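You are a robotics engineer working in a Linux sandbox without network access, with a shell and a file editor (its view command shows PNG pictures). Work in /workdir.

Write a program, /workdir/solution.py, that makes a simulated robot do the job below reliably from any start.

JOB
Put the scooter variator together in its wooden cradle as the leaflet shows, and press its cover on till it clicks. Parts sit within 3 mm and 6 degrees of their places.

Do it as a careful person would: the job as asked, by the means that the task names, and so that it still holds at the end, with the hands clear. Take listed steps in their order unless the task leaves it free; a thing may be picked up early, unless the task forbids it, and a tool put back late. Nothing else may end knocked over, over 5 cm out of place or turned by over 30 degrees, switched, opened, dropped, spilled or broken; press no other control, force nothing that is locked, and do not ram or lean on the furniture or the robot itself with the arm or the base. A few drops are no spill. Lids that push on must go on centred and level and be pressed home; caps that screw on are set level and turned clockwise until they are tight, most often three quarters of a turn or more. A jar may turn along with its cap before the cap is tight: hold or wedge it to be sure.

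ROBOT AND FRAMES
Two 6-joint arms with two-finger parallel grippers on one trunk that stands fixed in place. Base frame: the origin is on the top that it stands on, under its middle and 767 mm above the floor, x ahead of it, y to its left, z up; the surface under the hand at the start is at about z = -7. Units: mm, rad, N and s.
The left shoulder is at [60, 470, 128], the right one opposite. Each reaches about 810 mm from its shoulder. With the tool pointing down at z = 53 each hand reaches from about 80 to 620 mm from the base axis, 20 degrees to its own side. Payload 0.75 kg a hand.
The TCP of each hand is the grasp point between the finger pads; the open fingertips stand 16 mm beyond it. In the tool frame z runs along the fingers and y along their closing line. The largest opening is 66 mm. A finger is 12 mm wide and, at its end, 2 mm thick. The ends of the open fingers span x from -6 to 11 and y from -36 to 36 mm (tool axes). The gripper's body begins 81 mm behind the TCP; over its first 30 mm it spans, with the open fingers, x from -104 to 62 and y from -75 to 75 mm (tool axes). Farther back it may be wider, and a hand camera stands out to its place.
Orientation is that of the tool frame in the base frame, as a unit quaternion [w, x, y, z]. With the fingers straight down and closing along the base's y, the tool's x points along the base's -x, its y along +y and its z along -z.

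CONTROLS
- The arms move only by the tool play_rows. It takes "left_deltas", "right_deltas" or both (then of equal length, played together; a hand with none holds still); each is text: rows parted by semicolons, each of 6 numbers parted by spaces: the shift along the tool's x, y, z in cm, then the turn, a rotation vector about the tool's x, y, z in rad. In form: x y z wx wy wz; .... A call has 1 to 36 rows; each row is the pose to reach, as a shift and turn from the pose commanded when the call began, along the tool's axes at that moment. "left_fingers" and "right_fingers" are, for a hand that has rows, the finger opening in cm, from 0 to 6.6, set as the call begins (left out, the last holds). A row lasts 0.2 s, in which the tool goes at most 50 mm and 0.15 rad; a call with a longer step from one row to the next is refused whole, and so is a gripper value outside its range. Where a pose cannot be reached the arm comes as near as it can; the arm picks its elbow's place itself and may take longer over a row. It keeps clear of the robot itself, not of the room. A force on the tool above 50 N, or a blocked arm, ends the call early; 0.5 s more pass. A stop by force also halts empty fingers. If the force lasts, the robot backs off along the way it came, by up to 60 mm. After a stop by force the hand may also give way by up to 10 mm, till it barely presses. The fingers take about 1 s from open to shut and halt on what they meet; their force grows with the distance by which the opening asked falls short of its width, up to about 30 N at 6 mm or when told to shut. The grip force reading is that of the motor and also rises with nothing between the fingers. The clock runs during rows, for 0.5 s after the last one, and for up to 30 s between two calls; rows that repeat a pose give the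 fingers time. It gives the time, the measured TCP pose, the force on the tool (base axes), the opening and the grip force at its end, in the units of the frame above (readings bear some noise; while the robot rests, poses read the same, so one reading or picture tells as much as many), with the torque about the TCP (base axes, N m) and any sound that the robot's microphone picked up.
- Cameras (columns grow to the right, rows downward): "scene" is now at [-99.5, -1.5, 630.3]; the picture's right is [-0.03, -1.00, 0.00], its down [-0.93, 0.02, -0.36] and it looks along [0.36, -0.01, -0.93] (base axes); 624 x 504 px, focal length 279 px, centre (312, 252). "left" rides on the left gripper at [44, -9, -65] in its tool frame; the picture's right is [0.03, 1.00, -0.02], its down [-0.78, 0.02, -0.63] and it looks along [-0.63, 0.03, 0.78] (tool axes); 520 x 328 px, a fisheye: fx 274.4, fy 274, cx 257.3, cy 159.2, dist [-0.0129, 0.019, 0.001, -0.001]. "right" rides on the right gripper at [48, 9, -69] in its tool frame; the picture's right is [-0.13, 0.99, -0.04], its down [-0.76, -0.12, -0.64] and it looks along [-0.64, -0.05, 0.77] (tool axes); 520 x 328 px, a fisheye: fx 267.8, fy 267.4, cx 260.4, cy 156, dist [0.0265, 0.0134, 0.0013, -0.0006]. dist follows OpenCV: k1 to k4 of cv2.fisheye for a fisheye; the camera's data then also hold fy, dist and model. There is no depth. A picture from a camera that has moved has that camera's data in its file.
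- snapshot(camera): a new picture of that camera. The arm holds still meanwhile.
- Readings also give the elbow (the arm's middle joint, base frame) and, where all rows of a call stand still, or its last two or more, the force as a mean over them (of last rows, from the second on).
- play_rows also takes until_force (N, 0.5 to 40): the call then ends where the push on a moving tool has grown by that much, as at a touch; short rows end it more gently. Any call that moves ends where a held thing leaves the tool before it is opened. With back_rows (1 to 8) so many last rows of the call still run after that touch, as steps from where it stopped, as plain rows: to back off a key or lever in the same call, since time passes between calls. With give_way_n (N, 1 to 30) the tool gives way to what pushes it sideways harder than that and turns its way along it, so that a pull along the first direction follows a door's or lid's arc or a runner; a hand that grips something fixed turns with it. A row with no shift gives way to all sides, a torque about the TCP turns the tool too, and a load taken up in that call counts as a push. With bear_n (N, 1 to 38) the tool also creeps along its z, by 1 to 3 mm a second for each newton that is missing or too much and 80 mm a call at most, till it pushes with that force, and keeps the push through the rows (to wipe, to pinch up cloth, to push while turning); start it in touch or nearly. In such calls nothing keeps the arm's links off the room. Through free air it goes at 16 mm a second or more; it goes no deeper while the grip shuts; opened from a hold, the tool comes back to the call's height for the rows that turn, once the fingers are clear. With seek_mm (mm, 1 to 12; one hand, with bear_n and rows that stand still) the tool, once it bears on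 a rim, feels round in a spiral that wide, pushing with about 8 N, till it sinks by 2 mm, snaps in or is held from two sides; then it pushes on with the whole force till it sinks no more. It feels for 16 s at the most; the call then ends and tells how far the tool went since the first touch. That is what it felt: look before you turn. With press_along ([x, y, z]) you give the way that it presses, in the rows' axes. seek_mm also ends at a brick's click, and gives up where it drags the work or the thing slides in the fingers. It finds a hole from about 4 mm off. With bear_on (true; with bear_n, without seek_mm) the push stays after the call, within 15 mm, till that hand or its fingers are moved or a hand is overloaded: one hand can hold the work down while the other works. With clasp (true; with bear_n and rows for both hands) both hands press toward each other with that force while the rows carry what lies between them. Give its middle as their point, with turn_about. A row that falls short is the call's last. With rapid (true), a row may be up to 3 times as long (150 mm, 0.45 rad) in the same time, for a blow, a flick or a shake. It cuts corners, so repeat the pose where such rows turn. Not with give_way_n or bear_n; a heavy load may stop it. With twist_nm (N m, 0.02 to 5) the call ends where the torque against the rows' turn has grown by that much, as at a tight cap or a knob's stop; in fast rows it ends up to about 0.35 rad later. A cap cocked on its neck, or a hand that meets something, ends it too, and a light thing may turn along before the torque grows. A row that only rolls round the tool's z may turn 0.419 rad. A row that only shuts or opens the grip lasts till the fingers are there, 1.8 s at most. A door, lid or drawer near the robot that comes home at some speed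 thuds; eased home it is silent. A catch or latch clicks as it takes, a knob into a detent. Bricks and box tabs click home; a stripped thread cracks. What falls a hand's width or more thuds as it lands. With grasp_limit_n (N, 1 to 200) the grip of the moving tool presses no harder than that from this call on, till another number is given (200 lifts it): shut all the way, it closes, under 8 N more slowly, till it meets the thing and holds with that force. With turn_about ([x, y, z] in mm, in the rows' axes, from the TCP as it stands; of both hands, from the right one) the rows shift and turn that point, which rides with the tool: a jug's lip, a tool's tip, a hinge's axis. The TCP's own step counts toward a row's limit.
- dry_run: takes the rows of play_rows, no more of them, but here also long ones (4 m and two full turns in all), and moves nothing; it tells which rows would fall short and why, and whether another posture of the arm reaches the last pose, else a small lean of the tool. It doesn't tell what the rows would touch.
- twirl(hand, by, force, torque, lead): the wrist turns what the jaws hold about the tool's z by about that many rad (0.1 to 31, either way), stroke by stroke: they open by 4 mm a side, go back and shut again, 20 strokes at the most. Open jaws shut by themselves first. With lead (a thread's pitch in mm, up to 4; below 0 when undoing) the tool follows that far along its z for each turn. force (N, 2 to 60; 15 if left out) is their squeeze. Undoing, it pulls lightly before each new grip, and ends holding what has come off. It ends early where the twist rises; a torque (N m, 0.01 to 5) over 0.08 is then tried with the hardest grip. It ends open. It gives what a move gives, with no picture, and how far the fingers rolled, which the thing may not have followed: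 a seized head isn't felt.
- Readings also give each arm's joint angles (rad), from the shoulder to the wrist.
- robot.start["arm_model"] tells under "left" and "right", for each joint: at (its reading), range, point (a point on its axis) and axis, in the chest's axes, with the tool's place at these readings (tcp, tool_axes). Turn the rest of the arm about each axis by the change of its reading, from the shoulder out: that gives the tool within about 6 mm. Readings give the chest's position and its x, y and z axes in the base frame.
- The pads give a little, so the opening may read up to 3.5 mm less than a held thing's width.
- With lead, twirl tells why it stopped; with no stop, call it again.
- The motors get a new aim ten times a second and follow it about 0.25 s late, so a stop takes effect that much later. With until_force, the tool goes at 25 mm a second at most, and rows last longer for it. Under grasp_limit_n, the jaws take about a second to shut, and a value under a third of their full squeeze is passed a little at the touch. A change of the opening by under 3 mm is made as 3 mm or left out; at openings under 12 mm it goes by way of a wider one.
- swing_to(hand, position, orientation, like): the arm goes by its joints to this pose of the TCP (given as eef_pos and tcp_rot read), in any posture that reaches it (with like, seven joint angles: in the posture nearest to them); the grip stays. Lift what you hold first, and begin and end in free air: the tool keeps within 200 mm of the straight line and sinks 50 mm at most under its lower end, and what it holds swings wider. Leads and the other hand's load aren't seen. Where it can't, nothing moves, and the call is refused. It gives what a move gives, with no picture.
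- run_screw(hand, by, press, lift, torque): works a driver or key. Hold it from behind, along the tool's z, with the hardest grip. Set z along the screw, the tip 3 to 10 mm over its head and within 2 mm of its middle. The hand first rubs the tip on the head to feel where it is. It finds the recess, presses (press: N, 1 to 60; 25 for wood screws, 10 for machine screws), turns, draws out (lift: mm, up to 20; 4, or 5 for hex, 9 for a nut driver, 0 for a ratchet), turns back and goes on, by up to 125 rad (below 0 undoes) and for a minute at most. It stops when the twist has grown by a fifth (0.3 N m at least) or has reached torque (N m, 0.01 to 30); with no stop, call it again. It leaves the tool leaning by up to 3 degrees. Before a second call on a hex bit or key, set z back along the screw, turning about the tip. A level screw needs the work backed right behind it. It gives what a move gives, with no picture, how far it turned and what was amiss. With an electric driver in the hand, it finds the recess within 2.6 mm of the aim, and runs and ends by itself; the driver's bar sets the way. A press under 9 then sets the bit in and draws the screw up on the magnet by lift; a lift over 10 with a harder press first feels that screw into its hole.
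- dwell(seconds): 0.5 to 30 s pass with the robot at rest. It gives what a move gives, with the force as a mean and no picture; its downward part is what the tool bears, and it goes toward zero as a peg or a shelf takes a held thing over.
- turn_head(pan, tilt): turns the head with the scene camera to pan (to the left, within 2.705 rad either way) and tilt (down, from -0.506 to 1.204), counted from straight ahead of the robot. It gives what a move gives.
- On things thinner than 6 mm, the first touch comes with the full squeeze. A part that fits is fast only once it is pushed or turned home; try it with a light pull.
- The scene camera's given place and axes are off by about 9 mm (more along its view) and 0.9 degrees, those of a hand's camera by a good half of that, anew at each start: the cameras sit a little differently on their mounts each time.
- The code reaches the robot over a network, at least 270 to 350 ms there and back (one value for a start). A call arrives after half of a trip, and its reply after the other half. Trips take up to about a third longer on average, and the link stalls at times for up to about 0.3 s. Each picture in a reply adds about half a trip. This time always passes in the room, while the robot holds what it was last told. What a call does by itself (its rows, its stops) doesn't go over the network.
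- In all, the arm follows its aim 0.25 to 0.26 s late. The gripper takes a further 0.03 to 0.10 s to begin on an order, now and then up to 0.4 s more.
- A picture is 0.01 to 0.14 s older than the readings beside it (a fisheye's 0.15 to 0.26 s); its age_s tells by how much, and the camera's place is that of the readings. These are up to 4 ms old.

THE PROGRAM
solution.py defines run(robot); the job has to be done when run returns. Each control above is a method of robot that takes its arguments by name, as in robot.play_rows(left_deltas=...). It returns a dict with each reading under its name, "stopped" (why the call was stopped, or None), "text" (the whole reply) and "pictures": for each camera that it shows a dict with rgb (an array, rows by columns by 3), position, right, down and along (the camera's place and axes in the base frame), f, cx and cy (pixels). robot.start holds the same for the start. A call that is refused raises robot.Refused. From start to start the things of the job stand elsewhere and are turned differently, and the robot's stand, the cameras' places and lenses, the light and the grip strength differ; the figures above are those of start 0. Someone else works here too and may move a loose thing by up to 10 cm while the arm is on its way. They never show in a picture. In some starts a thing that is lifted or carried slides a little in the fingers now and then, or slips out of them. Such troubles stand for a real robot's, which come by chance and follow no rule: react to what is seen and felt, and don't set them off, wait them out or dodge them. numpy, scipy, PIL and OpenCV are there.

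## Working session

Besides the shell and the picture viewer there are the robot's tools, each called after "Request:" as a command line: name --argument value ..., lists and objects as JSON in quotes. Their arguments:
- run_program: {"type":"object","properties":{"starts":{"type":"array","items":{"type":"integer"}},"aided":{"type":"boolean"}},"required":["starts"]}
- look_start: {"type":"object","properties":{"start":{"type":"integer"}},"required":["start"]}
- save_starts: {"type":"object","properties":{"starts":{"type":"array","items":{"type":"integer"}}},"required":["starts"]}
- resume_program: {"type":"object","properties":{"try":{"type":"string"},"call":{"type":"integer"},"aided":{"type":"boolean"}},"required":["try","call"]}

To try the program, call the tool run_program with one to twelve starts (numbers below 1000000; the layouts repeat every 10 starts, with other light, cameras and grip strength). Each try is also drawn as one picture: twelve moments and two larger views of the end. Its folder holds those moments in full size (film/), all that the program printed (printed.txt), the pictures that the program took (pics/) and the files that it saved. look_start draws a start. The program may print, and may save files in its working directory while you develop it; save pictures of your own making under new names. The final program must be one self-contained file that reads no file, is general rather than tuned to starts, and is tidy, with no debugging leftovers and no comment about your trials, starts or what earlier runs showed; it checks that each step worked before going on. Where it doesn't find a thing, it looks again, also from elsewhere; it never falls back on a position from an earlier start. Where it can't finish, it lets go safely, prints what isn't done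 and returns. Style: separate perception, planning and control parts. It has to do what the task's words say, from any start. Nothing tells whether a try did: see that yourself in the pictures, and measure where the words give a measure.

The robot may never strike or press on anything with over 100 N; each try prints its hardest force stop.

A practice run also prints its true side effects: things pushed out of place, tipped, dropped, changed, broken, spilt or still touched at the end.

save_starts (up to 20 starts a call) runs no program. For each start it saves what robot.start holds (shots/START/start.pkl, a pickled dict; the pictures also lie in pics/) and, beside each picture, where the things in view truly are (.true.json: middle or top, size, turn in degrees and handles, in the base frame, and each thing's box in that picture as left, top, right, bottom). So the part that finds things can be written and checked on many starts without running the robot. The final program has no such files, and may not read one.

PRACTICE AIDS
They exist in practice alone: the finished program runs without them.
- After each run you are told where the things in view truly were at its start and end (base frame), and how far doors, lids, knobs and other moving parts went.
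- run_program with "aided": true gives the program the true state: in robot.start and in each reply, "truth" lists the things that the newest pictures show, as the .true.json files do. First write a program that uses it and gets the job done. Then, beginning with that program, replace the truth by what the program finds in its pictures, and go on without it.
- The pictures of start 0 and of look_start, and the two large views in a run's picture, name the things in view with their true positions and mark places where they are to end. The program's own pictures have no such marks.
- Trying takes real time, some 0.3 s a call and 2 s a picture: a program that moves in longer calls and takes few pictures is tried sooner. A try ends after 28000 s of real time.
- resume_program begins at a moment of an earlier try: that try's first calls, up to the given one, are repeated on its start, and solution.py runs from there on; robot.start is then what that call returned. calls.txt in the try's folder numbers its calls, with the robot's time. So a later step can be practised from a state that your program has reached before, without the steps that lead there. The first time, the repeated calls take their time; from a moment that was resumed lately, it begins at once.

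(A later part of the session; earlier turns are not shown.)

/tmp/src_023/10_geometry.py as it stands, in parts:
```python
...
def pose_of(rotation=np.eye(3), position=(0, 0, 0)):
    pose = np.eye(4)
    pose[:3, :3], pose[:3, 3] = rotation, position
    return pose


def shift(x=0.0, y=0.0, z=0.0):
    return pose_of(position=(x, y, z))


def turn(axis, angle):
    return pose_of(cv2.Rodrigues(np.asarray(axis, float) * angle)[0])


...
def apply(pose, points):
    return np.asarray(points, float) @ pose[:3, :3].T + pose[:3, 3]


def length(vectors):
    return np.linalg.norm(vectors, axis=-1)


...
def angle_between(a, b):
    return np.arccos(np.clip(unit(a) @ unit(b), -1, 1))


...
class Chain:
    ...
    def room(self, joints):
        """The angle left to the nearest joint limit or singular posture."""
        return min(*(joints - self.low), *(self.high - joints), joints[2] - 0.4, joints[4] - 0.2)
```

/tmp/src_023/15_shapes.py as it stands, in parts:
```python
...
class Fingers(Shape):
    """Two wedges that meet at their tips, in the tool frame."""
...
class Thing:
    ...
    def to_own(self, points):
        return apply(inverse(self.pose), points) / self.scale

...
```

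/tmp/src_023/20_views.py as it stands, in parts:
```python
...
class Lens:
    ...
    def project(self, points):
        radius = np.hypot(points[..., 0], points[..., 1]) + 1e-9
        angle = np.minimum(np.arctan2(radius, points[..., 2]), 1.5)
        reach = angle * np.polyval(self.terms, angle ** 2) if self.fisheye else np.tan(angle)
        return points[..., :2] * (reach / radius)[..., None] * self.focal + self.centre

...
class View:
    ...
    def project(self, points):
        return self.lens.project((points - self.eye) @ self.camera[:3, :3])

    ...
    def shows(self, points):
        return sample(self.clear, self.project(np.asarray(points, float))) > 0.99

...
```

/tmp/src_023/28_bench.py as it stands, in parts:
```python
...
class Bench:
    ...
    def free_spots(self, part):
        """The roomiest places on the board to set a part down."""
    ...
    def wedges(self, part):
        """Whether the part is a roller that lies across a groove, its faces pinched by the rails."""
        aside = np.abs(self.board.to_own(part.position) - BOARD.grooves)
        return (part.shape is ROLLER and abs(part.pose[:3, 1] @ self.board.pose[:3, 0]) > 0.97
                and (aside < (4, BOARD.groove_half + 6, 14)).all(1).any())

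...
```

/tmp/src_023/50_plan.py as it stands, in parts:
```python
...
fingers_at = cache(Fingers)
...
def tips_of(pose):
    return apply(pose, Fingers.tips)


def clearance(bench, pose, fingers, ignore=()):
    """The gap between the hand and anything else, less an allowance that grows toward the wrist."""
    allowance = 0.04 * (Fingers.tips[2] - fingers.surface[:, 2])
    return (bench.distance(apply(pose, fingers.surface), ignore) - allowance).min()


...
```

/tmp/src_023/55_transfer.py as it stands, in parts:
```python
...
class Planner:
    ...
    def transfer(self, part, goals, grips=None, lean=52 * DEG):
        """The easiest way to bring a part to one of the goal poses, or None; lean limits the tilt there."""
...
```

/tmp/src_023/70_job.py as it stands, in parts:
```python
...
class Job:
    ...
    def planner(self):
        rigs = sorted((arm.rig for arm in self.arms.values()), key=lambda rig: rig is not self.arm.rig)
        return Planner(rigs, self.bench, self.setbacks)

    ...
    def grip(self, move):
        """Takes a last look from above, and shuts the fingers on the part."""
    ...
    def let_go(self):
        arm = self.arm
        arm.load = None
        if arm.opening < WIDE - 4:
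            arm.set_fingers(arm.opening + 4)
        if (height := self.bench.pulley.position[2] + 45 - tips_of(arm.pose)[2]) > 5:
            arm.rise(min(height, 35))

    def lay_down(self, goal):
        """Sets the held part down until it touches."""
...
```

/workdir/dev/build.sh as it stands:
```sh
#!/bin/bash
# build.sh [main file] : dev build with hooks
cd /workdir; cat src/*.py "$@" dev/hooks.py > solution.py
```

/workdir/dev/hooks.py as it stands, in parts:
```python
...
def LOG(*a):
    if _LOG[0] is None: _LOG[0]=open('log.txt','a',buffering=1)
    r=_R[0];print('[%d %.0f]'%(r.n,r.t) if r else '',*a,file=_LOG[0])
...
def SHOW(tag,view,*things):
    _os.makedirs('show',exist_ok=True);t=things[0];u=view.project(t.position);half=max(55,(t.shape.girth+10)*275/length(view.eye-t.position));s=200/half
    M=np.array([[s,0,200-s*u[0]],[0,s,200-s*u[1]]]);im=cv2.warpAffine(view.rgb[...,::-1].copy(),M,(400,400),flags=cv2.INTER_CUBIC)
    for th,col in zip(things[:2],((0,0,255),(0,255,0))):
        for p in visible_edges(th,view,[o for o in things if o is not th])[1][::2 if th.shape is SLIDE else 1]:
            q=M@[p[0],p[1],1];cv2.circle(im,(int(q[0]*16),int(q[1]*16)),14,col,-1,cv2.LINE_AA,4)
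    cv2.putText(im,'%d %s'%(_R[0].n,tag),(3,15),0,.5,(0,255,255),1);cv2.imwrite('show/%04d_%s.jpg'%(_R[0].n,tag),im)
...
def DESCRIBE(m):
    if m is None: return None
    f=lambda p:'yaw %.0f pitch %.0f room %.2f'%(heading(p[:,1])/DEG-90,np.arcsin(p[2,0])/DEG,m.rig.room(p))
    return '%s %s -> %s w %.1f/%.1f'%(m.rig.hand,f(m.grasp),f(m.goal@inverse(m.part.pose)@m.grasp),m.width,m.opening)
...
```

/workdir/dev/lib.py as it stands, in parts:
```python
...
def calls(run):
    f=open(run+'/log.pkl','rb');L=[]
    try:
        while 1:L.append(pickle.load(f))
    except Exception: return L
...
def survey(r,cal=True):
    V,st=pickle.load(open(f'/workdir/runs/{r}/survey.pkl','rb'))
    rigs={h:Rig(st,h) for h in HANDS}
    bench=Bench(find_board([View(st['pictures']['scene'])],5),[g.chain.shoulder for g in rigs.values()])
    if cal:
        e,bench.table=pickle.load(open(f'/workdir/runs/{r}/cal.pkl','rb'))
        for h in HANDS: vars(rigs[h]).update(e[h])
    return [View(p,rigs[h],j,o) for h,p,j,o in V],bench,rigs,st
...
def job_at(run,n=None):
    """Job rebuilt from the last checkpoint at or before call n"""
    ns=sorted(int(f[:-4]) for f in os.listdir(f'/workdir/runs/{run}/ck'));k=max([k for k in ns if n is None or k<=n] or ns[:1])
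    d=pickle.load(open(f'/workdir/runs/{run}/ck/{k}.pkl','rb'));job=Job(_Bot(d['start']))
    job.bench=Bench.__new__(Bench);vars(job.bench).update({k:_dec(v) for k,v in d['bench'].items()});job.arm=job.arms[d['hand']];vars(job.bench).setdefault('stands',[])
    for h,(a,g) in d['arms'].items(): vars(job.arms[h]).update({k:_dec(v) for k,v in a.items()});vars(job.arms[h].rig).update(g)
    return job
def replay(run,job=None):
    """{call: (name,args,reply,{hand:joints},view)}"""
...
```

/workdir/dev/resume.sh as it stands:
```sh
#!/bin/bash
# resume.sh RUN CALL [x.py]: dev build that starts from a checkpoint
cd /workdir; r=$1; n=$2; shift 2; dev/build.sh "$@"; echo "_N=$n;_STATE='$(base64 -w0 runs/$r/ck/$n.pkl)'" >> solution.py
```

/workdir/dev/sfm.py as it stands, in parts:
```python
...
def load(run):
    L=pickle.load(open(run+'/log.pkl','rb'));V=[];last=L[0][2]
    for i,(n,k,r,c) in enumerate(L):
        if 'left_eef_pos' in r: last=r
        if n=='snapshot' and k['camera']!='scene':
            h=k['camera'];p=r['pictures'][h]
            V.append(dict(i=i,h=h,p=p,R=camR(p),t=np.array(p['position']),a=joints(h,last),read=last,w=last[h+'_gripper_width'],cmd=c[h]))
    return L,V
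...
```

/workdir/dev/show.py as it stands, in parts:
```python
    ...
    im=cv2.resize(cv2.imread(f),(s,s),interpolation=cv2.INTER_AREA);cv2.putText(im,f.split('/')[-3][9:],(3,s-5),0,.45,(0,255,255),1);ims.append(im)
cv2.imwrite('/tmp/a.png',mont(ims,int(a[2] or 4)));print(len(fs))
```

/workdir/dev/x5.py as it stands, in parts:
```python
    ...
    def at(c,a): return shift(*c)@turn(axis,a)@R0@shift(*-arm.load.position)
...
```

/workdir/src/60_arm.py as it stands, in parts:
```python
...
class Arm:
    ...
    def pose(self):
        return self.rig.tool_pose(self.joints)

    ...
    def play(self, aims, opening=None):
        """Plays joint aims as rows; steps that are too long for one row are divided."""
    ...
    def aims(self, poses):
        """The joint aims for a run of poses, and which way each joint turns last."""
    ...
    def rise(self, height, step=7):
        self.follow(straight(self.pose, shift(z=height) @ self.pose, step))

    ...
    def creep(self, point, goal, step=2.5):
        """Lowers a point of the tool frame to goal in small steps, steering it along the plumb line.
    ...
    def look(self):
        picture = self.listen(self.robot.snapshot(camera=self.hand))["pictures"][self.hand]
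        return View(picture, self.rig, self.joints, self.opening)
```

```bash
cd /workdir && for r in 024 025 026; do echo == $r; grep -v -e creep -e ' hold' -e hover -e grip -e 'stops so far' runs/${r}_start77/log.txt | cut -c1-150 | sed 's/, \[2[0-9][0-9].0, 1[0-9].0\], \[2[0-9][0-9].0, 1[0-9].0\]\]/&/' | tr -s ' ' | head -44; done; grep -h prepared runs/0*7/log.txt
```

```text
== 024
[210 368] start [ -0.5 162.9 5.87] roll -0.00 [0.8, -0.4, 3.3] [0.13, 0.15, 0.05] 16.3 [[203.0, 176.0, 13.0], [261.0, 183.0, 13.0], [233.0, 239.0,
[212 371] l0_d6_0.3 [ -0.41 162.55 7.14] roll -0.30 [5.5, -6.2, -3.1] [0.11, 0.15, -0.05] 16.3 [[203.0, 176.0, 13.0], [261.0, 183.0, 13.0], [233.0, 
[214 375] l0_d6_-0.3 [ -1.2 165.29 4.14] roll 0.30 [-5.1, 7.4, -0.2] [-0.16, 0.04, 0.08] 16.3 [[202.0, 176.0, 13.0], [260.0, 183.0, 13.0], [232.0, 
[216 378] l0_d6_0.3 [ -0.94 163.16 6.67] roll -0.29 [3.1, -3.7, -0.8] [0.16, 0.06, -0.01] 16.3 [[202.0, 176.0, 13.0], [260.0, 183.0, 13.0], [232.0, 
[218 381] l0_d6_0.0 [ -1.25 163.72 5.16] roll -0.00 [-3.4, 5.0, -1.1] [-0.17, 0.03, 0.16] 16.3 [[202.0, 176.0, 13.0], [260.0, 183.0, 13.0], [232.0, 
[220 383] l0_d16_-0.3 [ 0.1 163.46 3.85] roll 0.30 [-6.1, 9.1, 0.0] [-0.16, 0.01, 0.03] 16.2 [[204.0, 175.0, 13.0], [261.0, 181.0, 13.0], [234.0, 
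[222 387] l0_d16_0.3 [ -0.02 162.09 7.85] roll -0.30 [6.1, -9.9, -4.7] [0.08, -0.02, -0.02] 16.2 [[204.0, 175.0, 13.0], [261.0, 182.0, 13.0], [233.0
[224 390] l0_d16_-0.3 [ -0.74 163.27 7.69] roll 0.30 [-7.9, 13.3, 4.0] [-0.02, 0.07, 0.07] 16.2 [[203.0, 176.0, 13.0], [261.0, 182.0, 13.0], [233.0,
[226 393] l0_d16_0.0 [ -0.41 162.77 8.1 ] roll -0.01 [2.1, -2.8, 2.5] [0.24, 0.07, 0.01] 16.2 [[203.0, 176.0, 13.0], [261.0, 183.0, 13.0], [233.0, 2
[228 396] l3_d16_0.3 [ -0.41 163.45 9.99] roll -0.30 [5.4, -7.4, -3.2] [0.08, 0.07, 0.06] 15.8 [[203.0, 176.0, 13.0], [261.0, 183.0, 13.0], [233.0, 
[230 399] l3_d16_-0.3 [ -0.66 161.64 13.79] roll 0.30 [-8.3, 13.1, 14.3] [-0.01, 0.09, 0.02] 12.6 [[203.0, 176.0, 13.0], [261.0, 183.0, 13.0], [233.0
[231 402] !! play_rows stopped in row 6 (left hand): the held thing left the tool; the commanded pose is now the measured one ['stopped in row 6 (left
[232 403] SETBACK the left arm stopped: stopped in row 6 (left hand): the held thing left the tool; the commanded pose is now the measured one
[237 414] end; cpu 1
== 025
[218 379] start [ -1.14 163.32 6.44] roll -0.00 [-0.7, 1.9, 3.0] 16.3 [[176.0, 13.0], [183.0, 13.0], [239.0, 12.0], [224.0, 12.0]]
[220 382] pre [ -2.62 164.14 6.58] roll -0.02 [7.5, -16.4, -9.8] 16.3 [[176.0, 13.0], [184.0, 13.0], [240.0, 12.0], [224.0, 12.0]]
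[222 385] l0_p10_0.3 [ -6.13 166.28 8.46] roll -0.31 [5.6, -18.6, -11.2] 16.3 [[177.0, 13.0], [186.0, 13.0], [241.0, 12.0], [225.0, 12.0]]
[224 387] pre [ -6.21 166.06 8.37] roll -0.28 [-17.2, 27.9, 23.9] 16.3 [[177.0, 13.0], [185.0, 13.0], [241.0, 12.0], [225.0, 12.0]]
[226 391] l0_p10_-0.3 [ -5.05 167. 4.26] roll 0.34 [-15.4, 25.0, 10.8] 16.3 [[177.0, 13.0], [184.0, 13.0], [241.0, 12.0], [225.0, 12.0]]
[228 394] pre [ -4.63 167.09 4.58] roll 0.27 [7.8, -20.0, -11.7] 16.3 [[177.0, 13.0], [185.0, 13.0], [241.0, 12.0], [225.0, 12.0]]
[230 397] l0_p16_0.3 [ -7.72 173.65 8.38] roll -0.31 [7.2, -20.1, -12.6] 16.5 [[185.0, 16.0], [193.0, 16.0], [249.0, 15.0], [232.0, 15.0]]
[232 400] pre [ 7.8 164.57 5.42] roll -0.27 [-11.4, 28.6, 21.1] 16.3 [[180.0, 13.0], [186.0, 13.0], [242.0, 12.0], [227.0, 12.0]]
[234 403] l0_p16_-0.3 [ 8.3 166.28 4.04] roll 0.35 [-9.8, 29.9, 9.8] 16.3 [[179.0, 13.0], [185.0, 13.0], [242.0, 12.0], [227.0, 12.0]]
[236 406] pre [ -4.81 171.58 4.88] roll 0.27 [6.8, -22.9, -12.2] 16.3 [[182.0, 14.0], [189.0, 14.0], [245.0, 13.0], [229.0, 13.0]]
[238 410] l0_p22_0.3 [ -5.58 177.79 10.34] roll -0.31 [6.8, -20.1, -12.1] 16.5 [[189.0, 17.0], [198.0, 17.0], [253.0, 16.0], [237.0, 16.0]]
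[240 412] pre [ 11.95 161.22 6.31] roll -0.27 [-10.7, 34.7, 20.0] 16.3 [[177.0, 13.0], [183.0, 14.0], [240.0, 12.0], [225.0, 12.0]]
[242 416] l0_p22_-0.3 [ 12.24 163.12 4.24] roll 0.35 [-9.9, 33.2, 8.4] 16.3 [[177.0, 13.0], [182.0, 14.0], [239.0, 12.0], [224.0, 12.0]]
[244 418] pre [ -4.23 172.36 9.57] roll 0.27 [6.2, -20.7, -12.2] 16.3 [[182.0, 19.0], [190.0, 19.0], [246.0, 18.0], [230.0, 18.0]]
[246 422] l5_p20_0.3 [ -5.5 177.15 14.05] roll -0.31 [7.0, -23.1, -12.7] 16.3 [[188.0, 21.0], [197.0, 21.0], [252.0, 20.0], [235.0, 20.0]]
[248 424] pre [ 10.73 165.58 7.11] roll -0.26 [-7.6, 35.1, 9.5] 16.3 [[180.0, 13.0], [187.0, 14.0], [243.0, 12.0], [228.0, 12.0]]
[250 428] l5_p20_-0.3 [ 14.02 163.9 7.27] roll 0.35 [-10.3, 34.6, 1.0] 16.3 [[179.0, 13.0], [184.0, 14.0], [242.0, 12.0], [227.0, 12.0]]
[252 431] pre [ -2.56 172.08 11.46] roll 0.26 [5.9, -20.1, -12.9] 16.3 [[183.0, 17.0], [190.0, 18.0], [247.0, 16.0], [231.0, 16.0]]
[254 434] l5_p20_0.3 [ -3.46 177.84 14.56] roll -0.31 [6.3, -20.7, -12.7] 16.5 [[188.0, 19.0], [197.0, 20.0], [252.0, 18.0], [236.0, 18.0]]
[256 437] pre [ 12.56 163.1 8.77] roll -0.26 [-9.1, 35.5, 9.3] 16.2 [[177.0, 13.0], [185.0, 14.0], [240.0, 12.0], [225.0, 12.0]]
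[258 441] l5_p20_-0.3 [ 13.66 161.1 7.26] roll 0.34 [-8.5, 34.3, -4.6] 16.3 [[177.0, 13.0], [181.0, 14.0], [240.0, 12.0], [225.0, 12.0]]
[260 443] pre [ -2.59 172.97 12.04] roll 0.26 [6.2, -19.9, -10.7] 16.2 [[185.0, 18.0], [191.0, 19.0], [249.0, 17.0], [233.0, 17.0]]
[262 447] l5_p20_0.3 [ -1.74 180.51 13.43] roll -0.31 [5.9, -17.9, -12.3] 16.3 [[191.0, 18.0], [200.0, 19.0], [255.0, 17.0], [239.0, 17.0]]
[264 449] pre [ 13.63 162.93 9.28] roll -0.26 [-10.7, 37.0, 8.3] 16.2 [[178.0, 13.0], [185.0, 14.0], [241.0, 12.0], [226.0, 12.0]]
[266 453] l5_p20_-0.3 [ 14.96 160.11 8.5 ] roll 0.34 [-6.8, 34.1, -5.4] 16.2 [[177.0, 13.0], [180.0, 14.0], [240.0, 12.0], [225.0, 12.0]]
[268 457] burden -15.8 -0.5
[276 472] end; cpu 1
== 026
[218 380] start [ -0.37 163.63 6.97] roll -0.00 [-0.2, 1.1, 5.7] 16.3 [[176.0, 13.0], [183.0, 13.0], [240.0, 12.0], [224.0, 12.0]]
[219 383] back [260.72 183.99 11.96] [3.2, -3.0, -2.7] 16.2
[220 388] heave [ 2.98 -24.82 7. ] [-7.4, 37.1, -6.6] [264.02 183.67 22.82] 16.3
[222 389] stroke0 [ 3.92 163.15 5.56] roll 0.40 [-0.1, 3.6, -2.9] 16.3 [[176.0, 13.0], [181.0, 14.0], [239.0, 12.0], [224.0, 12.0]]
[224 394] burden -14.6 11.9
[226 398] !! play_rows stopped in row 10 (left hand): the held thing left the tool; the commanded pose is now the measured one ['stopped in row 10 (le
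[227 399] SETBACK the left arm stopped: stopped in row 10 (left hand): the held thing left the tool; the commanded pose is now the measured one
[231 406] SETBACK the roller is no longer where it was
[237 419] end; cpu 1
[60 110] prepared 11 scale 1.017
```

```bash
cd /workdir && cat dev/mont.py | head -30; cat > /tmp/t.py <<'E'
from lib import *
run='023_start77';j=job_at(run,0);b=j.bench;R=replay(run,j)
W=[p for p in b.loose if b.wedges(p)]
ims=[]
for p in W:
    c=[(length(v.eye-p.position),n,v) for n,(a,k,r,q,v) in R.items() if v is not None and n<330 and v.shows(p.position)]
    c.sort(key=lambda x:x[0]);ch=[]
    for d,n,v in c:
        if all(angle_between(v.eye-p.position,o.eye-p.position)>.35 for o in ch) and len(ch)<3:
            ch.append(v);u=v.project(p.position);s=400/(44*275/d)
            M=np.array([[s,0,200-s*u[0]],[0,s,200-s*u[1]]]);im=cv2.warpAffine(v.rgb[...,::-1].copy(),M,(400,400),flags=cv2.INTER_CUBIC)
            cv2.putText(im,'%d d%.0f'%(n,d),(3,15),0,.5,(0,255,255),1);ims.append(im)
cv2.imwrite('/tmp/a.png',np.vstack([np.hstack(ims[:3]),np.hstack(ims[3:6])]))
st=calls('/workdir/runs/'+run)[0][2]
for t in st['truth']:
    if 'roller' in t['name'] or 'board' in t['name']: print({k:v for k,v in t.items() if k not in('box','boxes')})
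E
dev/py /tmp/t.py | cut -c1-200; for s in 7 17; do python3 -c "
import json,glob
for f in glob.glob('shots/$s/pics/*scene*.true.json'):
    d=json.load(open(f));d=d if isinstance(d,list) else d.get('things',d)
    print([(t['centre'],t['size'],t['yaw']) for t in d if 'roller' in t['name'] or 'board' in t['name']])
"; done
```

```text
import cv2,numpy as np,sys
def mont(ims,cols):
    h=max(i.shape[0] for i in ims);w=max(i.shape[1] for i in ims)
    rows=(len(ims)+cols-1)//cols
    o=np.zeros((rows*h,cols*w,3),np.uint8)
    for k,i in enumerate(ims):
        if i.ndim==2:i=np.dstack([i]*3)
        o[k//cols*h:k//cols*h+i.shape[0],k%cols*w:k%cols*w+i.shape[1]]=i
    return o
def rect(v,origin,e1,e2,r1,r2,s,step=10,gamma=.7,img=None):
    a=np.arange(r1[0],r1[1],1/s);b=np.arange(r2[0],r2[1],1/s)
    if img is None:
        P=origin+a[None,:,None]*e1+b[:,None,None]*e2
        img=cv2.remap((255*(v.rgb[...,::-1]/255.)**gamma).astype(np.uint8),v.project(P).astype('f'),None,cv2.INTER_CUBIC)
    o=img.copy()
    for x in range(int(np.ceil(r1[0]/step))*step,int(r1[1]),step):
        c=int(round((x-r1[0])*s));cv2.line(o,(c,0),(c,len(b)),(0,255,0),1);cv2.putText(img,str(x),(c+2,12),0,.4,(0,0,255));cv2.putText(o,str(x),(c+2,12),0,.4,(0,0,255))
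    for y in range(int(np.ceil(r2[0]/step))*step,int(r2[1]),step):
        c=int(round((y-r2[0])*s));cv2.line(o,(0,c),(len(a),c),(0,255,0),1);cv2.putText(img,str(y),(2,c-2),0,.4,(0,0,255));cv2.putText(o,str(y),(2,c-2),0,.4,(0,0,255))
    return cv2.addWeighted(img,.75,o,.25,0)
def crop(v,centre,half,size,pts=(),gamma=.75,text=None):
    u=v.project(np.asarray(centre,float));s=size/(2*half*v.lens.focal[0]/np.linalg.norm(v.eye-centre))
    M=np.array([[-s,0,size/2+s*u[0]],[0,-s,size/2+s*u[1]]])
    im=cv2.warpAffine((255*(v.rgb[...,::-1]/255.)**gamma).astype(np.uint8),M,(size,size),flags=cv2.INTER_CUBIC)
    for P,col in zip(pts,[(0,0,255),(0,255,0),(255,255,0),(255,0,255)]*5):
        for p in P: q=M@[p[0],p[1],1];cv2.circle(im,(int(q[0]*16),int(q[1]*16)),12,col,-1,cv2.LINE_AA,4)
    if text: cv2.putText(im,text,(3,13),0,.45,(0,0,0),3);cv2.putText(im,text,(3,13),0,.45,(0,255,255),1)
    return im
{'name': 'yellow roller', 'centre': [203.0, 176.0, 13.0], 'size': [17.0, 17.0, 14.0], 'yaw': 96.0, 'tilt': 90, 'foot_top_z': [4.0, 23.0]}
{'name': 'yellow roller', 'centre': [347.0, 271.0, 13.0], 'size': [17.0, 17.0, 14.0], 'yaw': 113.0, 'tilt': 90, 'foot_top_z': [4.0, 23.0]}
{'name': 'yellow roller', 'centre': [209.0, 127.0, 13.0], 'size': [17.0, 17.0, 14.0], 'yaw': -175.0, 'tilt': 90, 'foot_top_z': [4.0, 23.0]}
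{'name': 'yellow roller', 'centre': [158.0, 254.0, 13.0], 'size': [17.0, 17.0, 14.0], 'yaw': 146.0, 'tilt': 90, 'foot_top_z': [4.0, 23.0]}
{'name': 'yellow roller', 'centre': [261.0, 183.0, 13.0], 'size': [17.0, 17.0, 14.0], 'yaw': 98.0, 'tilt': 90, 'foot_top_z': [4.0, 23.0]}
{'name': 'yellow roller', 'centre': [267.0, 134.0, 13.0], 'size': [17.0, 17.0, 14.0], 'yaw': 4.0, 'tilt': 90, 'foot_top_z': [4.0, 23.0]}
{'name': 'blue parts board', 'centre': [281.0, 19.0, 6.0], 'size': [542.0, 223.0, 25.0], 'yaw': -83.0, 'tilt': 0, 'foot_top_z': [-7.0, 18.0]}
[([203.0, 176.0, 13.0], [17.0, 17.0, 14.0], 96.0), ([347.0, 271.0, 13.0], [17.0, 17.0, 14.0], 113.0), ([209.0, 127.0, 13.0], [17.0, 17.0, 14.0], -175.0), ([158.0, 254.0, 13.0], [17.0, 17.0, 14.0], 146.0), ([261.0, 183.0, 13.0], [17.0, 17.0, 14.0], 98.0), ([267.0, 134.0, 13.0], [17.0, 17.0, 14.0], 4.0), ([281.0, 19.0, 6.0], [542.0, 223.0, 25.0], -83.0)]
[([203.0, 176.0, 13.0], [17.0, 17.0, 14.0], 96.0), ([347.0, 271.0, 13.0], [17.0, 17.0, 14.0], 113.0), ([209.0, 127.0, 13.0], [17.0, 17.0, 14.0], -175.0), ([158.0, 254.0, 13.0], [17.0, 17.0, 14.0], 146.0), ([261.0, 183.0, 13.0], [17.0, 17.0, 14.0], 98.0), ([267.0, 134.0, 13.0], [17.0, 17.0, 14.0], 4.0), ([281.0, 19.0, 6.0], [542.0, 223.0, 25.0], -83.0)]
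```

View /tmp/a.png

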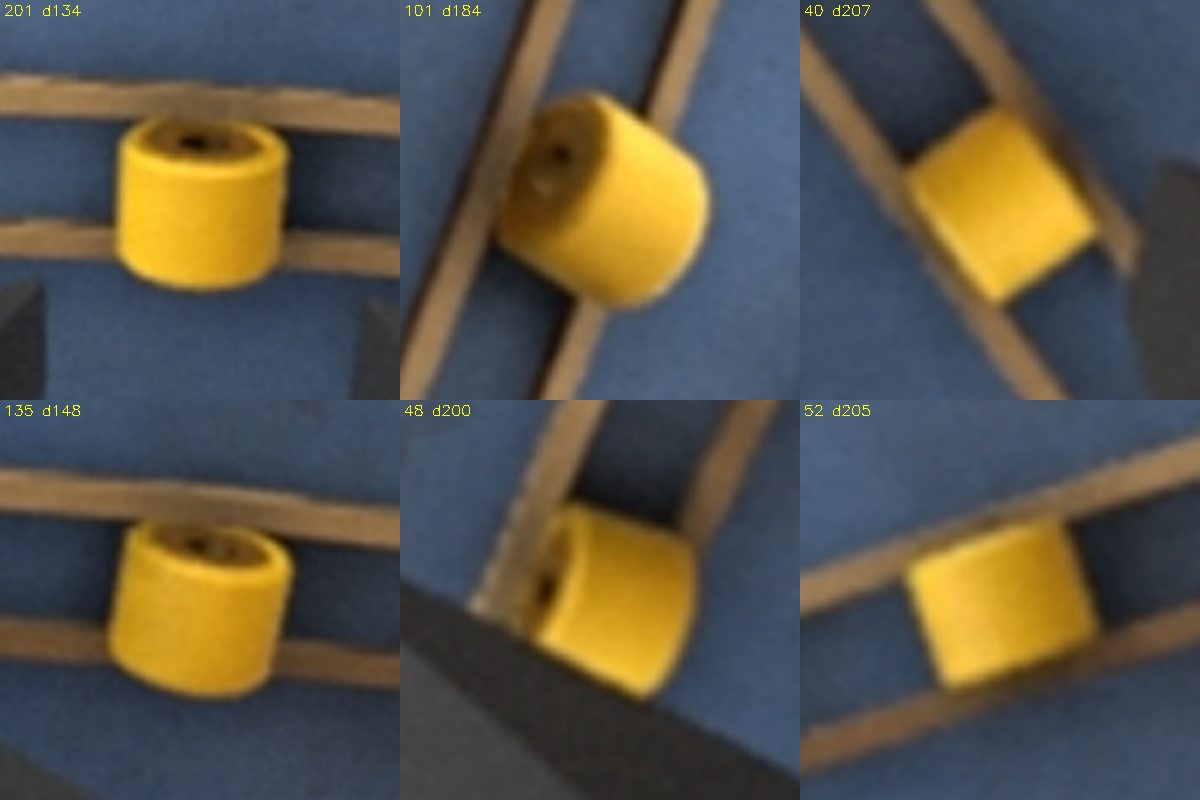

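```bash
cd /workdir && ls dev runs | tr '\n' ' '; for f in dev/x[1-4].py; do echo "## $f"; cut -c1-200 $f | head -24; done
```

```text
dev: base0.py base1.py build.sh cal1.py cal1b.py cal1c.py cal2.py cal3.py det.py dims.py ed.py errfit.py fing.py fr.py hooks.py kin0.py lib.py mkcal.py mont.py plot.py prof.py py resume.sh sfm.py show.py sum.sh t.py t2.py x1.py x2.py x3.py x4.py x5.py x6.py  runs: 002_start5 003_start0 004_start0 005_start0 005_start3 005_start4 006_start0 007_start20 008_start20 009_start20 009_start30 009_start40 010_start20 010_start30 011_start21 011_start22 011_start23 011_start24 011_start26 011_start28 012_start31 012_start32 012_start33 012_start34 012_start35 012_start36 012_start37 012_start38 012_start39 012_start50 012_start53 012_start60 013_start45 013_start48 014_start48 015_start48 016_start48 017_start48 018_start48 019_start42 019_start46 019_start49 020_start42 021_start63 021_start65 021_start69 021_start70 022_start65 023_start71 023_start72 023_start73 023_start74 023_start75 023_start76 023_start77 023_start78 023_start79 023_start80 024_start77 025_start77 026_start77 027_start77 028_start77 ## dev/x1.py
def run(robot):
    arms={h:Arm(robot,h) for h in HANDS}
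    board=find_board(View(robot.start['pictures']['scene']));LOG(board.position,heading(board.pose[:,0])/DEG)
    bench=Bench(board,[a.chain.shoulder for a in arms.values()]);views=[]
    def go(a,p):
        r=plan_route(a.rig,bench,a.pose,p,WIDE)
        if r is None: LOG('no route');return False
        a.follow(r);LOG(a.hand,len(r),'err',tips_of(a.pose)-tips_of(p),(a.joints-a.rig.joints_for(p))*1e3,'lead',(a.aim-a.joints)*1e3);return True
    park={h:hand_pose((290,440*s,170),0) for h,s in zip(HANDS,(1,-1))}
    for h,a in arms.items():
        a.anchor();LOG('anchor',(a.aim-a.joints)*1e3);go(a,park[h])
    for h in ('right','left'):
        a=arms[h]
        for p in plan_survey(a.rig,bench):
            if go(a,p): views.append(a.look())
        if h=='right': go(a,park[h])
    _pk.dump(([(v.rig.hand,v.picture,v.joints,v.opening) for v in views],robot.start),open('survey.pkl','wb'))
    rng=np.random.default_rng(1)
    for k in range(5):
        p=hand_pose(board.position+[rng.uniform(-60,40),rng.uniform(0,200),90],rng.uniform(-2,1))
        if go(a,shift(z=15)@p):
            a.follow(straight(a.pose,p,5));LOG('  down',tips_of(a.pose)-tips_of(p),(a.joints-a.rig.joints_for(p))*1e3,'lead',(a.aim-a.joints)*1e3)
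            for i in range(3):
                a.follow([p]);LOG('  fix ',tips_of(a.pose)-tips_of(p),(a.joints-a.rig.joints_for(p))*1e3,'lead',(a.aim-a.joints)*1e3)
## dev/x2.py
def run(robot):
    arms={h:Arm(robot,h) for h in HANDS};rec=[];s=int(_os.getcwd().split('start')[-1])
    board=find_board(View(robot.start['pictures']['scene']))
    bench=Bench(board,[a.chain.shoulder for a in arms.values()]);views=[]
    def go(a,p,more=()):
        r=plan_route(a.rig,bench,a.pose,p,WIDE)
        if r is None: LOG('no route');return False
        a.follow(r+list(more));return True
    park={h:hand_pose((290,440*s,170),0) for h,s in zip(HANDS,(1,-1))}
    for h,a in arms.items():
        a.anchor();go(a,park[h])
    for h in ('right','left'):
        a=arms[h]
        for p in plan_survey(a.rig,bench):
            if go(a,p): views.append(a.look())
        if h=='right': go(a,park[h])
        LOG(a.sag*1e3,a.slack*1e3)
    _pk.dump(([(v.rig.hand,v.picture,v.joints,v.opening) for v in views],robot.start),open('survey.pkl','wb'))
    rng=np.random.default_rng(s)
    for k in range(8):
        mode=k%4;p=hand_pose(board.position+[rng.uniform(-40,40),rng.uniform(-40,40)+200*(k>3)*(s%2),75],rng.uniform(-2,0));hi=shift(z=20)@p
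        if not go(a,shift(z=35)@p,straight(shift(z=35)@p,hi,6)): continue
        rad=turn(Z,a.joints[0])[:3,0];B=np.array([rad,np.cross(Z,rad),Z]);E=[B@(tips_of(a.pose)-tips_of(p))];w=np.sign(a.aim[0]-a.joints[0])
        for i in range(8):
## dev/x3.py
def run(robot):
    arms={h:Arm(robot,h) for h in HANDS}
    board=find_board(View(robot.start['pictures']['scene']))
    bench=Bench(board,[a.chain.shoulder for a in arms.values()]);views=[];T={}
    def note():
        for t in robot.truth or []:
            if 'centre' in t:T[(t['name'],round(t['centre'][0]/4),round(t['centre'][1]/4))]=t
    def go(a,p,more=()):
        r=plan_route(a.rig,bench,a.pose,p,WIDE)
        if r is None: LOG('no route');return False
        a.follow(r+list(more));return True
    park={h:hand_pose((290,440*s,170),0) for h,s in zip(HANDS,(1,-1))}
    note()
    for h,a in arms.items():
        a.anchor();go(a,park[h])
    for h in ('right','left'):
        a=arms[h]
        for p in plan_survey(a.rig,bench):
            if go(a,p): views.append(a.look());note()
        if h=='right': go(a,park[h])
    pack=lambda views:[(v.rig.hand,v.picture,v.joints,v.opening) for v in views]
    TT=list(T.values())
    _pk.dump((pack(views),dict(robot.start,truth=TT)),open('survey.pkl','wb'))
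    calibrate(views,bench)
## dev/x4.py
def run(robot):
    job=RESUME(robot);bench=job.bench;arm=job.arm;P=bench.pulley
    def T():
        v=arm.look();held=arm.load.at(arm.pose@arm.load.pose)
        f=fit(held,[v],(1,1,1,.03,.03,0));SHOW('t',v,f,P)
        return REL(P,f),[(t['name'][9:12],t['centre'],t['tilt'],t['foot_top_z']) for t in robot.truth if 'cover' in t['name'] or 'pulley' in t['name']]
    arm.creep(arm.load.position,P.position-7*Z,2.5,8)
    LOG(T())
    for k in range(30):
        arm.nudge((0,0,-3));F=arm.reply['right_wrist_force']
        LOG(k,REL(P,arm.load.at(arm.pose@arm.load.pose)),F,*(T() if k%3==0 else ()))
        if F[2]>44: break
    LOG(T())
    robot.dwell(seconds=2);LOG(T())
```

```bash
cd /workdir && ls runs/016_start48; for r in 015 016 017 018; do echo == $r; grep -v -e creep -e hover -e 'stops so far' -e cand runs/${r}_start48/log.txt | tr -s ' ' | cut -c1-170 | head -22; done
```

```text
calls.txt
ck
film
film.png
log.pkl
log.txt
pics
printed.txt
show
solution.py
== 015
[139 0] part [-57.74 162.14 9.65]
[139 0] left yaw -84 pitch 0 room 0.66 -> yaw -83 pitch -0 room 0.66 w 13.7/22.7
[140 259] [[ 0. 1. 0. 177.5 ]
 [ 0.87 -0. 0.5 26.77]
 [ 0.5 0. -0.87 17.79]
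 [ 0. 0. 0. 1. ]]
[142 267] [-1.72 2.21 4.11] [0.0, 1.7, 3.3]
[143 270] [0.72 8.45 3.34] [-2.9, -12.3, 29.4]
[151 281] 0 [0. 0. 0.] [2.5, -4.2, 3.1] [-3.3, -13.3, 28.3] [174.2, 25.7, 16.6] 13.0
[152 282] 1 [ 0.01 -0.01 0.06] [3.4, -6.3, -3.1] [-3.2, -11.7, 27.5] [174.2, 25.8, 16.6] 13.0
[154 284] 2 [-0.07 0.25 0.1 ] [2.7, -6.4, -9.5] [-2.0, -13.3, 27.1] [174.2, 25.9, 16.6] 13.0
[155 285] 3 [ 0.02 1.35 -0.08] [4.3, -7.4, -15.0] [-3.6, -9.5, 26.5] [173.9, 27.2, 16.4] 13.0
[157 286] 4 [-0.65 2.8 0.16] [4.3, -7.8, -19.3] [-3.5, -9.8, 26.8] [173.5, 28.6, 16.1] 13.0
[158 287] 5 [-1.23 4.04 0.16] [3.2, -6.3, -23.0] [-3.7, -8.8, 27.1] [173.2, 29.9, 16.0] 13.0
[160 289] 6 [-1.83 5.34 0.33] [4.3, -8.2, -25.8] [-3.8, -7.8, 26.0] [172.5, 31.0, 16.0] 13.0
[161 290] 7 [-3.01 6.17 0.35] [3.5, -8.7, -27.2] [-4.9, -7.5, 28.2] [171.8, 31.9, 16.3] 13.0
[163 291] 8 [-4.15 7.3 0.5 ] [2.9, -8.7, -30.0] [-4.6, -7.1, 28.9] [170.9, 32.9, 16.0] 13.0
[164 292] 9 [-4.46 7.92 1.15] [4.0, -9.5, -33.2] [-4.7, -6.0, 30.3] [170.9, 33.6, 16.2] 13.0
[166 294] 10 [-4.88 8.87 1.87] [4.0, -12.0, -34.9] [-4.0, -6.3, 30.8] [170.7, 34.1, 16.4] 13.0
[167 295] 11 [-5.16 9.31 2.33] [4.0, -11.4, -35.7] [-4.6, -6.3, 31.1] [170.5, 34.4, 16.6] 13.0
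[169 297] 12 [-5.52 10.1 3.47] [4.6, -10.4, -38.0] [-3.6, -7.2, 34.2] [170.3, 35.0, 17.2] 13.0
[170 298] 13 [-5.5 10.62 4.41] [5.0, -10.6, -38.4] [-4.2, -7.4, 31.3] [170.3, 35.5, 17.7] 13.0
== 016
[139 0] part [-57.74 162.14 9.65]
[139 0] left yaw -84 pitch 0 room 0.66 -> yaw -83 pitch -0 room 0.66 w 13.7/22.7
[147 266] CHECKPOINT
[148 268] 1 [-0.41 0.24 -0.5 ] [-0.72 2.28 -0.27] [-1.6, 1.3, 1.7] [-0.1, -0.5, -0.02] 13.0
[149 269] 2 [-0.95 -0.13 -1.16] [-1.02 5.37 -0.42] [-2.8, 0.9, 2.1] [-0.18, -0.55, -0.05] 13.3
[151 270] 3 [-1.59 0.01 -1.47] [-1.22 8.51 -0.53] [-2.8, 2.1, 1.6] [-0.09, -0.54, -0.01] 13.3
[152 271] 4 [-2.27 0.13 -1.42] [-1.4 11.56 -0.44] [-3.1, 1.1, 2.8] [-0.12, -0.51, -0.04] 13.6
[154 273] 5 [-2.59 -0.06 -1.22] [-2.05 14.44 -0.47] [-3.9, 2.5, 7.3] [-0.03, -0.52, 0.0] 13.6
[155 274] 6 [-3.31 -0.07 -1.04] [-2.14 17.53 -0.46] [-3.6, 2.5, 6.4] [-0.05, -0.45, -0.07] 13.9
[157 275] 7 [-3.69 0.02 -1. ] [-2.3 20.79 -0.39] [-4.4, 2.3, 6.1] [-0.05, -0.48, -0.01] 13.9
[158 276] 8 [-4.19 0.14 -0.69] [-2.68 24.07 -0.41] [-5.4, 3.2, 9.2] [-0.01, -0.46, 0.04] 13.9
[160 278] 9 [-4.57 -0.11 -0.54] [-3.17 27.05 -0.21] [-5.3, 3.5, 8.4] [0.0, -0.44, -0.02] 14.3
[161 279] 10 [-4.84 -0.05 -0.17] [-3.72 30.04 -0.28] [-4.7, 1.4, 9.4] [-0.03, -0.03, 0.03] 14.3
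[163 281] !! play_rows stopped in row 1 (left hand): the held thing left the tool; the commanded pose is now the measured one ['stopped in row 1 (left hand): the held thi
[164 282] Traceback (most recent call last):
 File "solution.py", line 1595, in run
 try: _run(_Rec(robot))
 ~~~~^^^^^^^^^^^^^
 File "solution.py", line 1522, in run
 arm.nudge((0,0,3));d=arm.pose@inverse(p0)
 ~~~~~~~~~^^^^^^^^^
 File "solution.py", line 1333, in nudge
== 017
[142 256] [('yellow', [184.0, 202.0, 14.0]), ('blue p', [260.0, 46.0, 6.0])]
[151 268] CHECKPOINT
[152 269] 1 [-0.24 0.59 -0.21] [-3.22 -0.61 -0.06] [0.5, -3.7, 9.8] [0.41, 0.19, 0.01] 16.1
[153 270] 2 [-0.18 0.98 -0.07] [-7.44 -0.91 -0.1 ] [0.3, -2.2, 9.3] [0.37, -0.03, 0.0] 16.1
[154 270] [('yellow', [184.0, 203.0, 14.0]), ('blue p', [260.0, 46.0, 6.0])]
[155 272] 3 [-0.24 1.54 -0.02] [-11.35 -1.63 -0.13] [0.8, -2.2, 10.5] [0.33, 0.18, -0.02] 16.1
[156 273] 4 [-0.48 1.88 -0.21] [-15.31 -1.86 -0.16] [1.0, -1.2, 9.0] [0.37, 0.02, -0.13] 16.1
[157 273] [('yellow', [183.0, 204.0, 14.0]), ('blue p', [260.0, 46.0, 6.0])]
[158 274] 5 [-0.27 2.28 -0.49] [-19.41 -2.03 -0.18] [0.0, -1.1, 9.4] [0.39, 0.07, -0.04] 16.1
[159 275] 6 [-0.33 2.24 -0.73] [-23.69 -2.83 -0.01] [1.5, -3.7, 6.5] [0.29, 0.19, -0.06] 16.1
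[160 275] [('yellow', [183.0, 204.0, 14.0]), ('blue p', [260.0, 46.0, 6.0])]
[161 277] 7 [-0.32 2.28 -0.93] [-27.66 -2.99 -0.16] [2.7, -4.6, 3.7] [0.24, 0.17, -0.06] 16.1
[162 278] 8 [-0.17 2.52 -1.18] [-31.74 -3.62 -0.12] [4.5, -6.6, 0.8] [0.24, 0.12, -0.04] 16.1
[163 278] [('yellow', [183.0, 205.0, 14.0]), ('blue p', [260.0, 46.0, 6.0])]
[164 279] 9 [-0.36 3.16 -1.25] [-35.7 -3.86 -0.17] [5.0, -6.8, 1.7] [0.16, 0.21, -0.22] 16.1
[165 280] 10 [-0.39 3.36 -1.25] [-39.7 -4.12 -0.3 ] [3.5, -6.9, 0.1] [0.18, 0.19, -0.15] 16.1
[166 280] [('yellow', [183.0, 205.0, 14.0]), ('blue p', [260.0, 46.0, 6.0])]
[168 283] [('yellow', [183.0, 205.0, 14.0]), ('blue p', [260.0, 46.0, 6.0])]
[168 283] end; cpu 0
== 018
[153 269] 0 2 [0.09 0.04 0.26] [-0.01 -0.01 0.01] [0.2, -2.0, 3.5] [-0.07, -0.05, -0.01] 16.1 [('yellow', [184.0, 202.0, 14.0]), ('yellow', [189.0, 155.0, 14.0]), ('blue 
[155 271] 0 4 [0.09 0.04 0.26] [-0.01 -0.01 0.01] [-0.4, -2.5, -0.6] [-0.14, -0.1, -0.03] 16.1 [('yellow', [184.0, 202.0, 14.0]), ('yellow', [189.0, 155.0, 14.0]), ('blue
[157 272] 0 6 [0.09 0.04 0.26] [-0.01 -0.01 0.01] [2.0, -4.6, -3.5] [-0.22, -0.11, 0.02] 16.1 [('yellow', [184.0, 202.0, 14.0]), ('yellow', [189.0, 155.0, 14.0]), ('blue 
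[159 274] 0 8 [-0.5 0.75 0.2 ] [ 0.22 0.1 -0.05] [2.3, -4.9, -10.4] [-0.23, -0.21, -0.04] 16.1 [('yellow', [183.0, 203.0, 14.0]), ('yellow', [189.0, 155.0, 14.0]), ('blue
[161 275] 0 10 [-0.69 2.39 0.58] [ 0.65 0.23 -0.09] [0.9, -2.8, -11.5] [-0.21, -0.23, -0.02] 16.1 [('yellow', [183.0, 204.0, 14.0]), ('yellow', [189.0, 157.0, 14.0]), ('b
[163 277] 0 12 [-1.1 3.89 1.03] [ 1.02 0.46 -0.05] [1.8, -4.5, -12.4] [-0.26, -0.25, -0.04] 16.1 [('yellow', [183.0, 206.0, 15.0]), ('yellow', [188.0, 158.0, 15.0]), ('bl
[165 279] 16 13 [-1.46 5.74 3.55] [-13.93 -1.15 0.02] [4.2, -9.7, -10.2] [0.28, 0.0, -0.03] 16.1 [('yellow', [182.0, 208.0, 17.0]), ('yellow', [188.0, 158.0, 16.0]), ('bl
[167 281] 32 13 [-2.8 7.89 3.41] [-30. -2.82 0.04] [4.9, -8.4, -11.4] [0.31, -0.07, -0.02] 16.1 [('yellow', [181.0, 209.0, 17.0]), ('yellow', [187.0, 158.0, 17.0]), ('blu
[169 283] 16 14 [-3.21 8.51 7.38] [-15.45 -1.3 0.34] [-3.8, 5.7, -7.1] [-0.27, 0.02, 0.06] 16.1 [('yellow', [181.0, 210.0, 20.0]), ('yellow', [187.0, 160.0, 19.0]), ('blu
[171 286] 0 14 [-1.7 6.86 7.59] [0.54 0.39 0.22] [-2.7, 7.1, -7.5] [-0.29, 0.04, 0.02] 16.1 [('yellow', [182.0, 209.0, 20.0]), ('yellow', [188.0, 161.0, 19.0]), ('blue p'
[173 288] 16 15 [-2.18 8.14 4.54] [-13.71 -1.1 0.15] [2.9, -6.6, -11.7] [0.26, -0.05, -0.01] 16.1 [('yellow', [182.0, 210.0, 17.0]), ('yellow', [187.0, 160.0, 16.0]), ('b
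[175 290] 32 15 [-3.65 9.82 3.95] [-29.7 -2.45 0.1 ] [3.7, -6.4, -11.2] [0.24, -0.1, 0.01] 16.1 [('yellow', [180.0, 211.0, 17.0]), ('yellow', [186.0, 159.0, 15.0]), ('blu
[177 292] 16 16 [-2.56 8.42 10.29] [-15.52 -1.39 0.04] [-2.0, 3.0, -7.5] [-0.25, 0.03, 0.01] 16.1 [('yellow', [182.0, 210.0, 23.0]), ('yellow', [187.0, 160.0, 21.0]), ('b
[179 294] 0 16 [-1.46 6.03 10.26] [0.71 0.55 0.16] [-2.6, 7.6, -6.7] [-0.12, 0.04, 0.01] 16.1 [('yellow', [182.0, 208.0, 23.0]), ('yellow', [188.0, 160.0, 21.0]), ('blue 
[181 296] 16 17 [-1.69 7.43 6.72] [-13.89 -1.08 -0.02] [3.3, -6.6, -10.9] [0.13, 0.03, -0.05] 16.1 [('yellow', [182.0, 209.0, 19.0]), ('yellow', [188.0, 160.0, 17.0]), ('
[183 298] 32 17 [-3.25 9.34 6.29] [-29.89 -2.44 0.02] [4.3, -6.3, -10.5] [0.18, -0.01, -0.1] 16.1 [('yellow', [180.0, 211.0, 19.0]), ('yellow', [187.0, 159.0, 16.0]), ('b
[185 301] 16 18 [-1.59 6.91 14.5 ] [-15.75 -1.5 0.23] [-2.2, 5.7, -1.2] [-0.2, -0.04, 0.02] 16.1 [('yellow', [182.0, 209.0, 28.0]), ('yellow', [186.0, 160.0, 14.0]), ('bl
[187 303] 0 18 [-0.39 5.36 14.56] [0.2 0.25 0.28] [-1.2, 6.1, -0.2] [-0.16, -0.03, 0.0] 16.1 [('yellow', [183.0, 208.0, 28.0]), ('yellow', [186.0, 160.0, 14.0]), ('blue p
[189 304] 0 26 [-0.89 6.86 17.91] [1.18 0.57 0.38] [-0.1, 0.1, -4.5] [-0.17, -0.04, 0.03] 16.1 [('yellow', [183.0, 209.0, 31.0]), ('yellow', [186.0, 160.0, 14.0]), ('blue
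[189 304] end; cpu 0
```

```bash
cd /workdir && for s in 4 5 6 8; do python3 -c "
import json,glob
for f in glob.glob('shots/$s/pics/*scene*.true.json'):
    d=json.load(open(f));d=d if isinstance(d,list) else d.get('things',d)
    b=[t['yaw'] for t in d if 'board' in t['name']][0]
    print($s,[(t['yaw']-b+90)%180-90 for t in d if 'roller' in t['name']])
"; done
cat > dev/x6.py <<'E'

def _rep(job,tag):
    arm=job.arm;r=arm.reply;v=arm.look();T=_R[0].truth
    ro=[(*t['centre'],t['yaw'],t['tilt']) for t in T if ('roller' in t['name']) and 150<t['centre'][1]<260]+[t['centre'] for t in T if 'slide' in t['name']][:1]
    LOG(tag,job.bench.board.to_own(tips_of(arm.pose)),'roll %.2f'%arm.pose[2,1],r['left_wrist_force'],r['left_torque'],arm.opening,[[int(x) for x in t] for t in ro])
    SHOW(tag,v,arm.load.at(arm.pose@arm.load.pose))
def _wl(self,part):
    move=self.planner.transfer(part,[shift(z=10)@part.pose],[(Y,13.6,4.3)]);LOG(DESCRIBE(move))
    self.grip(move);arm=self.arm;b=self.bench;_rep(self,'start');R0=pose_of(move.grasp[:3,:3])
    for k,(side,push) in enumerate(((-1,0),(1,0),(-1,8),(1,8))):
        c=apply(arm.pose,arm.load.position)
        along=side*b.board.pose[:3,0];axis=np.cross(Z,along);up=shift(*c)@R0@shift(*-arm.load.position);f=tips_of(up)+7*along
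        poses=[shift(*f+push*along*min(1,a/.1))@turn(axis,a)@shift(*-f)@up for a in np.arange(0,.46,.05)]
        poses=list(itertools.takewhile(lambda p:clearance(b,p,fingers_at(14),[b.board])>-1 and arm.rig.room(p)>.08,poses))
        for i in range(1,len(poses),3):
            arm.play(arm.aims(poses[i:i+3])[0]);_rep(self,'stroke%d.%d'%(k,i))
        if arm.opening>15.2: arm.play(arm.aims(poses[::-1])[0]);_rep(self,'back')
        z=tips_of(arm.pose);arm.rise(12,3);_rep(self,'lifted')
        if arm.upward_force>-9.5:
            return self.lay_down(shift(*b.free_spots(part)[0]+8.8*Z)@pose_of(part.pose[:3,:3]))
        arm.creep(Fingers.tips,z)
def _asm(self):
    for part in [p for p in self.bench.loose if self.bench.wedges(p)]:
        try: _wl(self,part)
        except Setback as e: LOG('SETBACK',e)
        self.let_go()
Job.assemble=_asm
E
dev/resume.sh 023_start77 199 dev/x6.py
```

```text
4 [0.0, -84.0, -90.0, -89.0, -40.0, -87.0]
5 [-18.0, -90.0, -90.0, 0.0, 88.0, -14.0]
8 [-54.0, 0.0, -90.0, 75.0, 78.0, -86.0]Traceback (most recent call last):
  File "<string>", line 5, in <module>
    b=[t['yaw'] for t in d if 'board' in t['name']][0]
      ~~~~~~~~~~~~~~~~~~~~~~~~~~~~~~~~~~~~~~~~~~~~~^^^
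IndexError: list index out of range
```

Request:
resume_program --try "023_start77" --call 199 --aided true

```text
start 77: the program ran to its end; ended at 485 s after 105 calls; force stops 0; side effects: none; picture: runs/029_start77/film.png
truly, at the start (base frame, mm): yellow roller middle [203.0, 176.0, 13.0], turned 96.0 degrees; yellow roller middle [347.0, 271.0, 13.0], turned 113.0 degrees; yellow roller middle [209.0, 127.0, 13.0], turned -175.0 degrees; yellow roller middle [158.0, 254.0, 13.0], turned 146.0 degrees; yellow roller middle [261.0, 183.0, 13.0], turned 98.0 degrees; yellow roller middle [267.0, 134.0, 13.0], turned 4.0 degrees; ramp plate middle [252.0, -115.0, 20.0], turned -98.0 degrees; slide piece middle [363.0, 322.0, 0.0], turned -46.0 degrees; slide piece middle [233.0, 239.0, 12.0], turned 162.0 degrees; slide piece middle [197.0, 223.0, 12.0], turned -173.0 degrees; variator cover middle [355.0, -181.0, 19.0], turned -77.0 degrees; variator pulley middle [281.0, 19.0, 26.0], turned -83.0 degrees; blue parts board middle [281.0, 19.0, 6.0], turned -83.0 degrees; variator leaflet middle [508.0, 39.0, 125.0], turned -82.0 degrees; rag middle [306.0, -417.0, 11.0], its own corners [[300.0, -406.0, 3.0], [334.0, -428.0, -6.0], [463.0, -383.0, -6.0], [233.0, -344.0, -1.0]], 45% lying open
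truly, at the end (base frame, mm): yellow roller middle [194.0, 171.0, 14.0], turned 98.0 degrees; yellow roller middle [251.0, 26.0, 27.0], turned 159.0 degrees; yellow roller middle [279.0, -8.0, 27.0], turned -82.0 degrees; yellow roller middle [252.0, 179.0, 14.0], turned 99.0 degrees; ramp plate middle [250.0, -119.0, 20.0], turned -96.0 degrees; slide piece middle [221.0, 235.0, 12.0], turned 163.0 degrees; slide piece middle [187.0, 218.0, 12.0], turned -172.0 degrees; variator cover middle [354.0, -182.0, 19.0], turned -76.0 degrees; rag middle [306.0, -417.0, 11.0], its own corners [[300.0, -406.0, 3.0], [334.0, -428.0, -6.0], [463.0, -383.0, -6.0], [233.0, -344.0, -1.0]], 45% lying open
The variator is together, and its cover has clicked.
```

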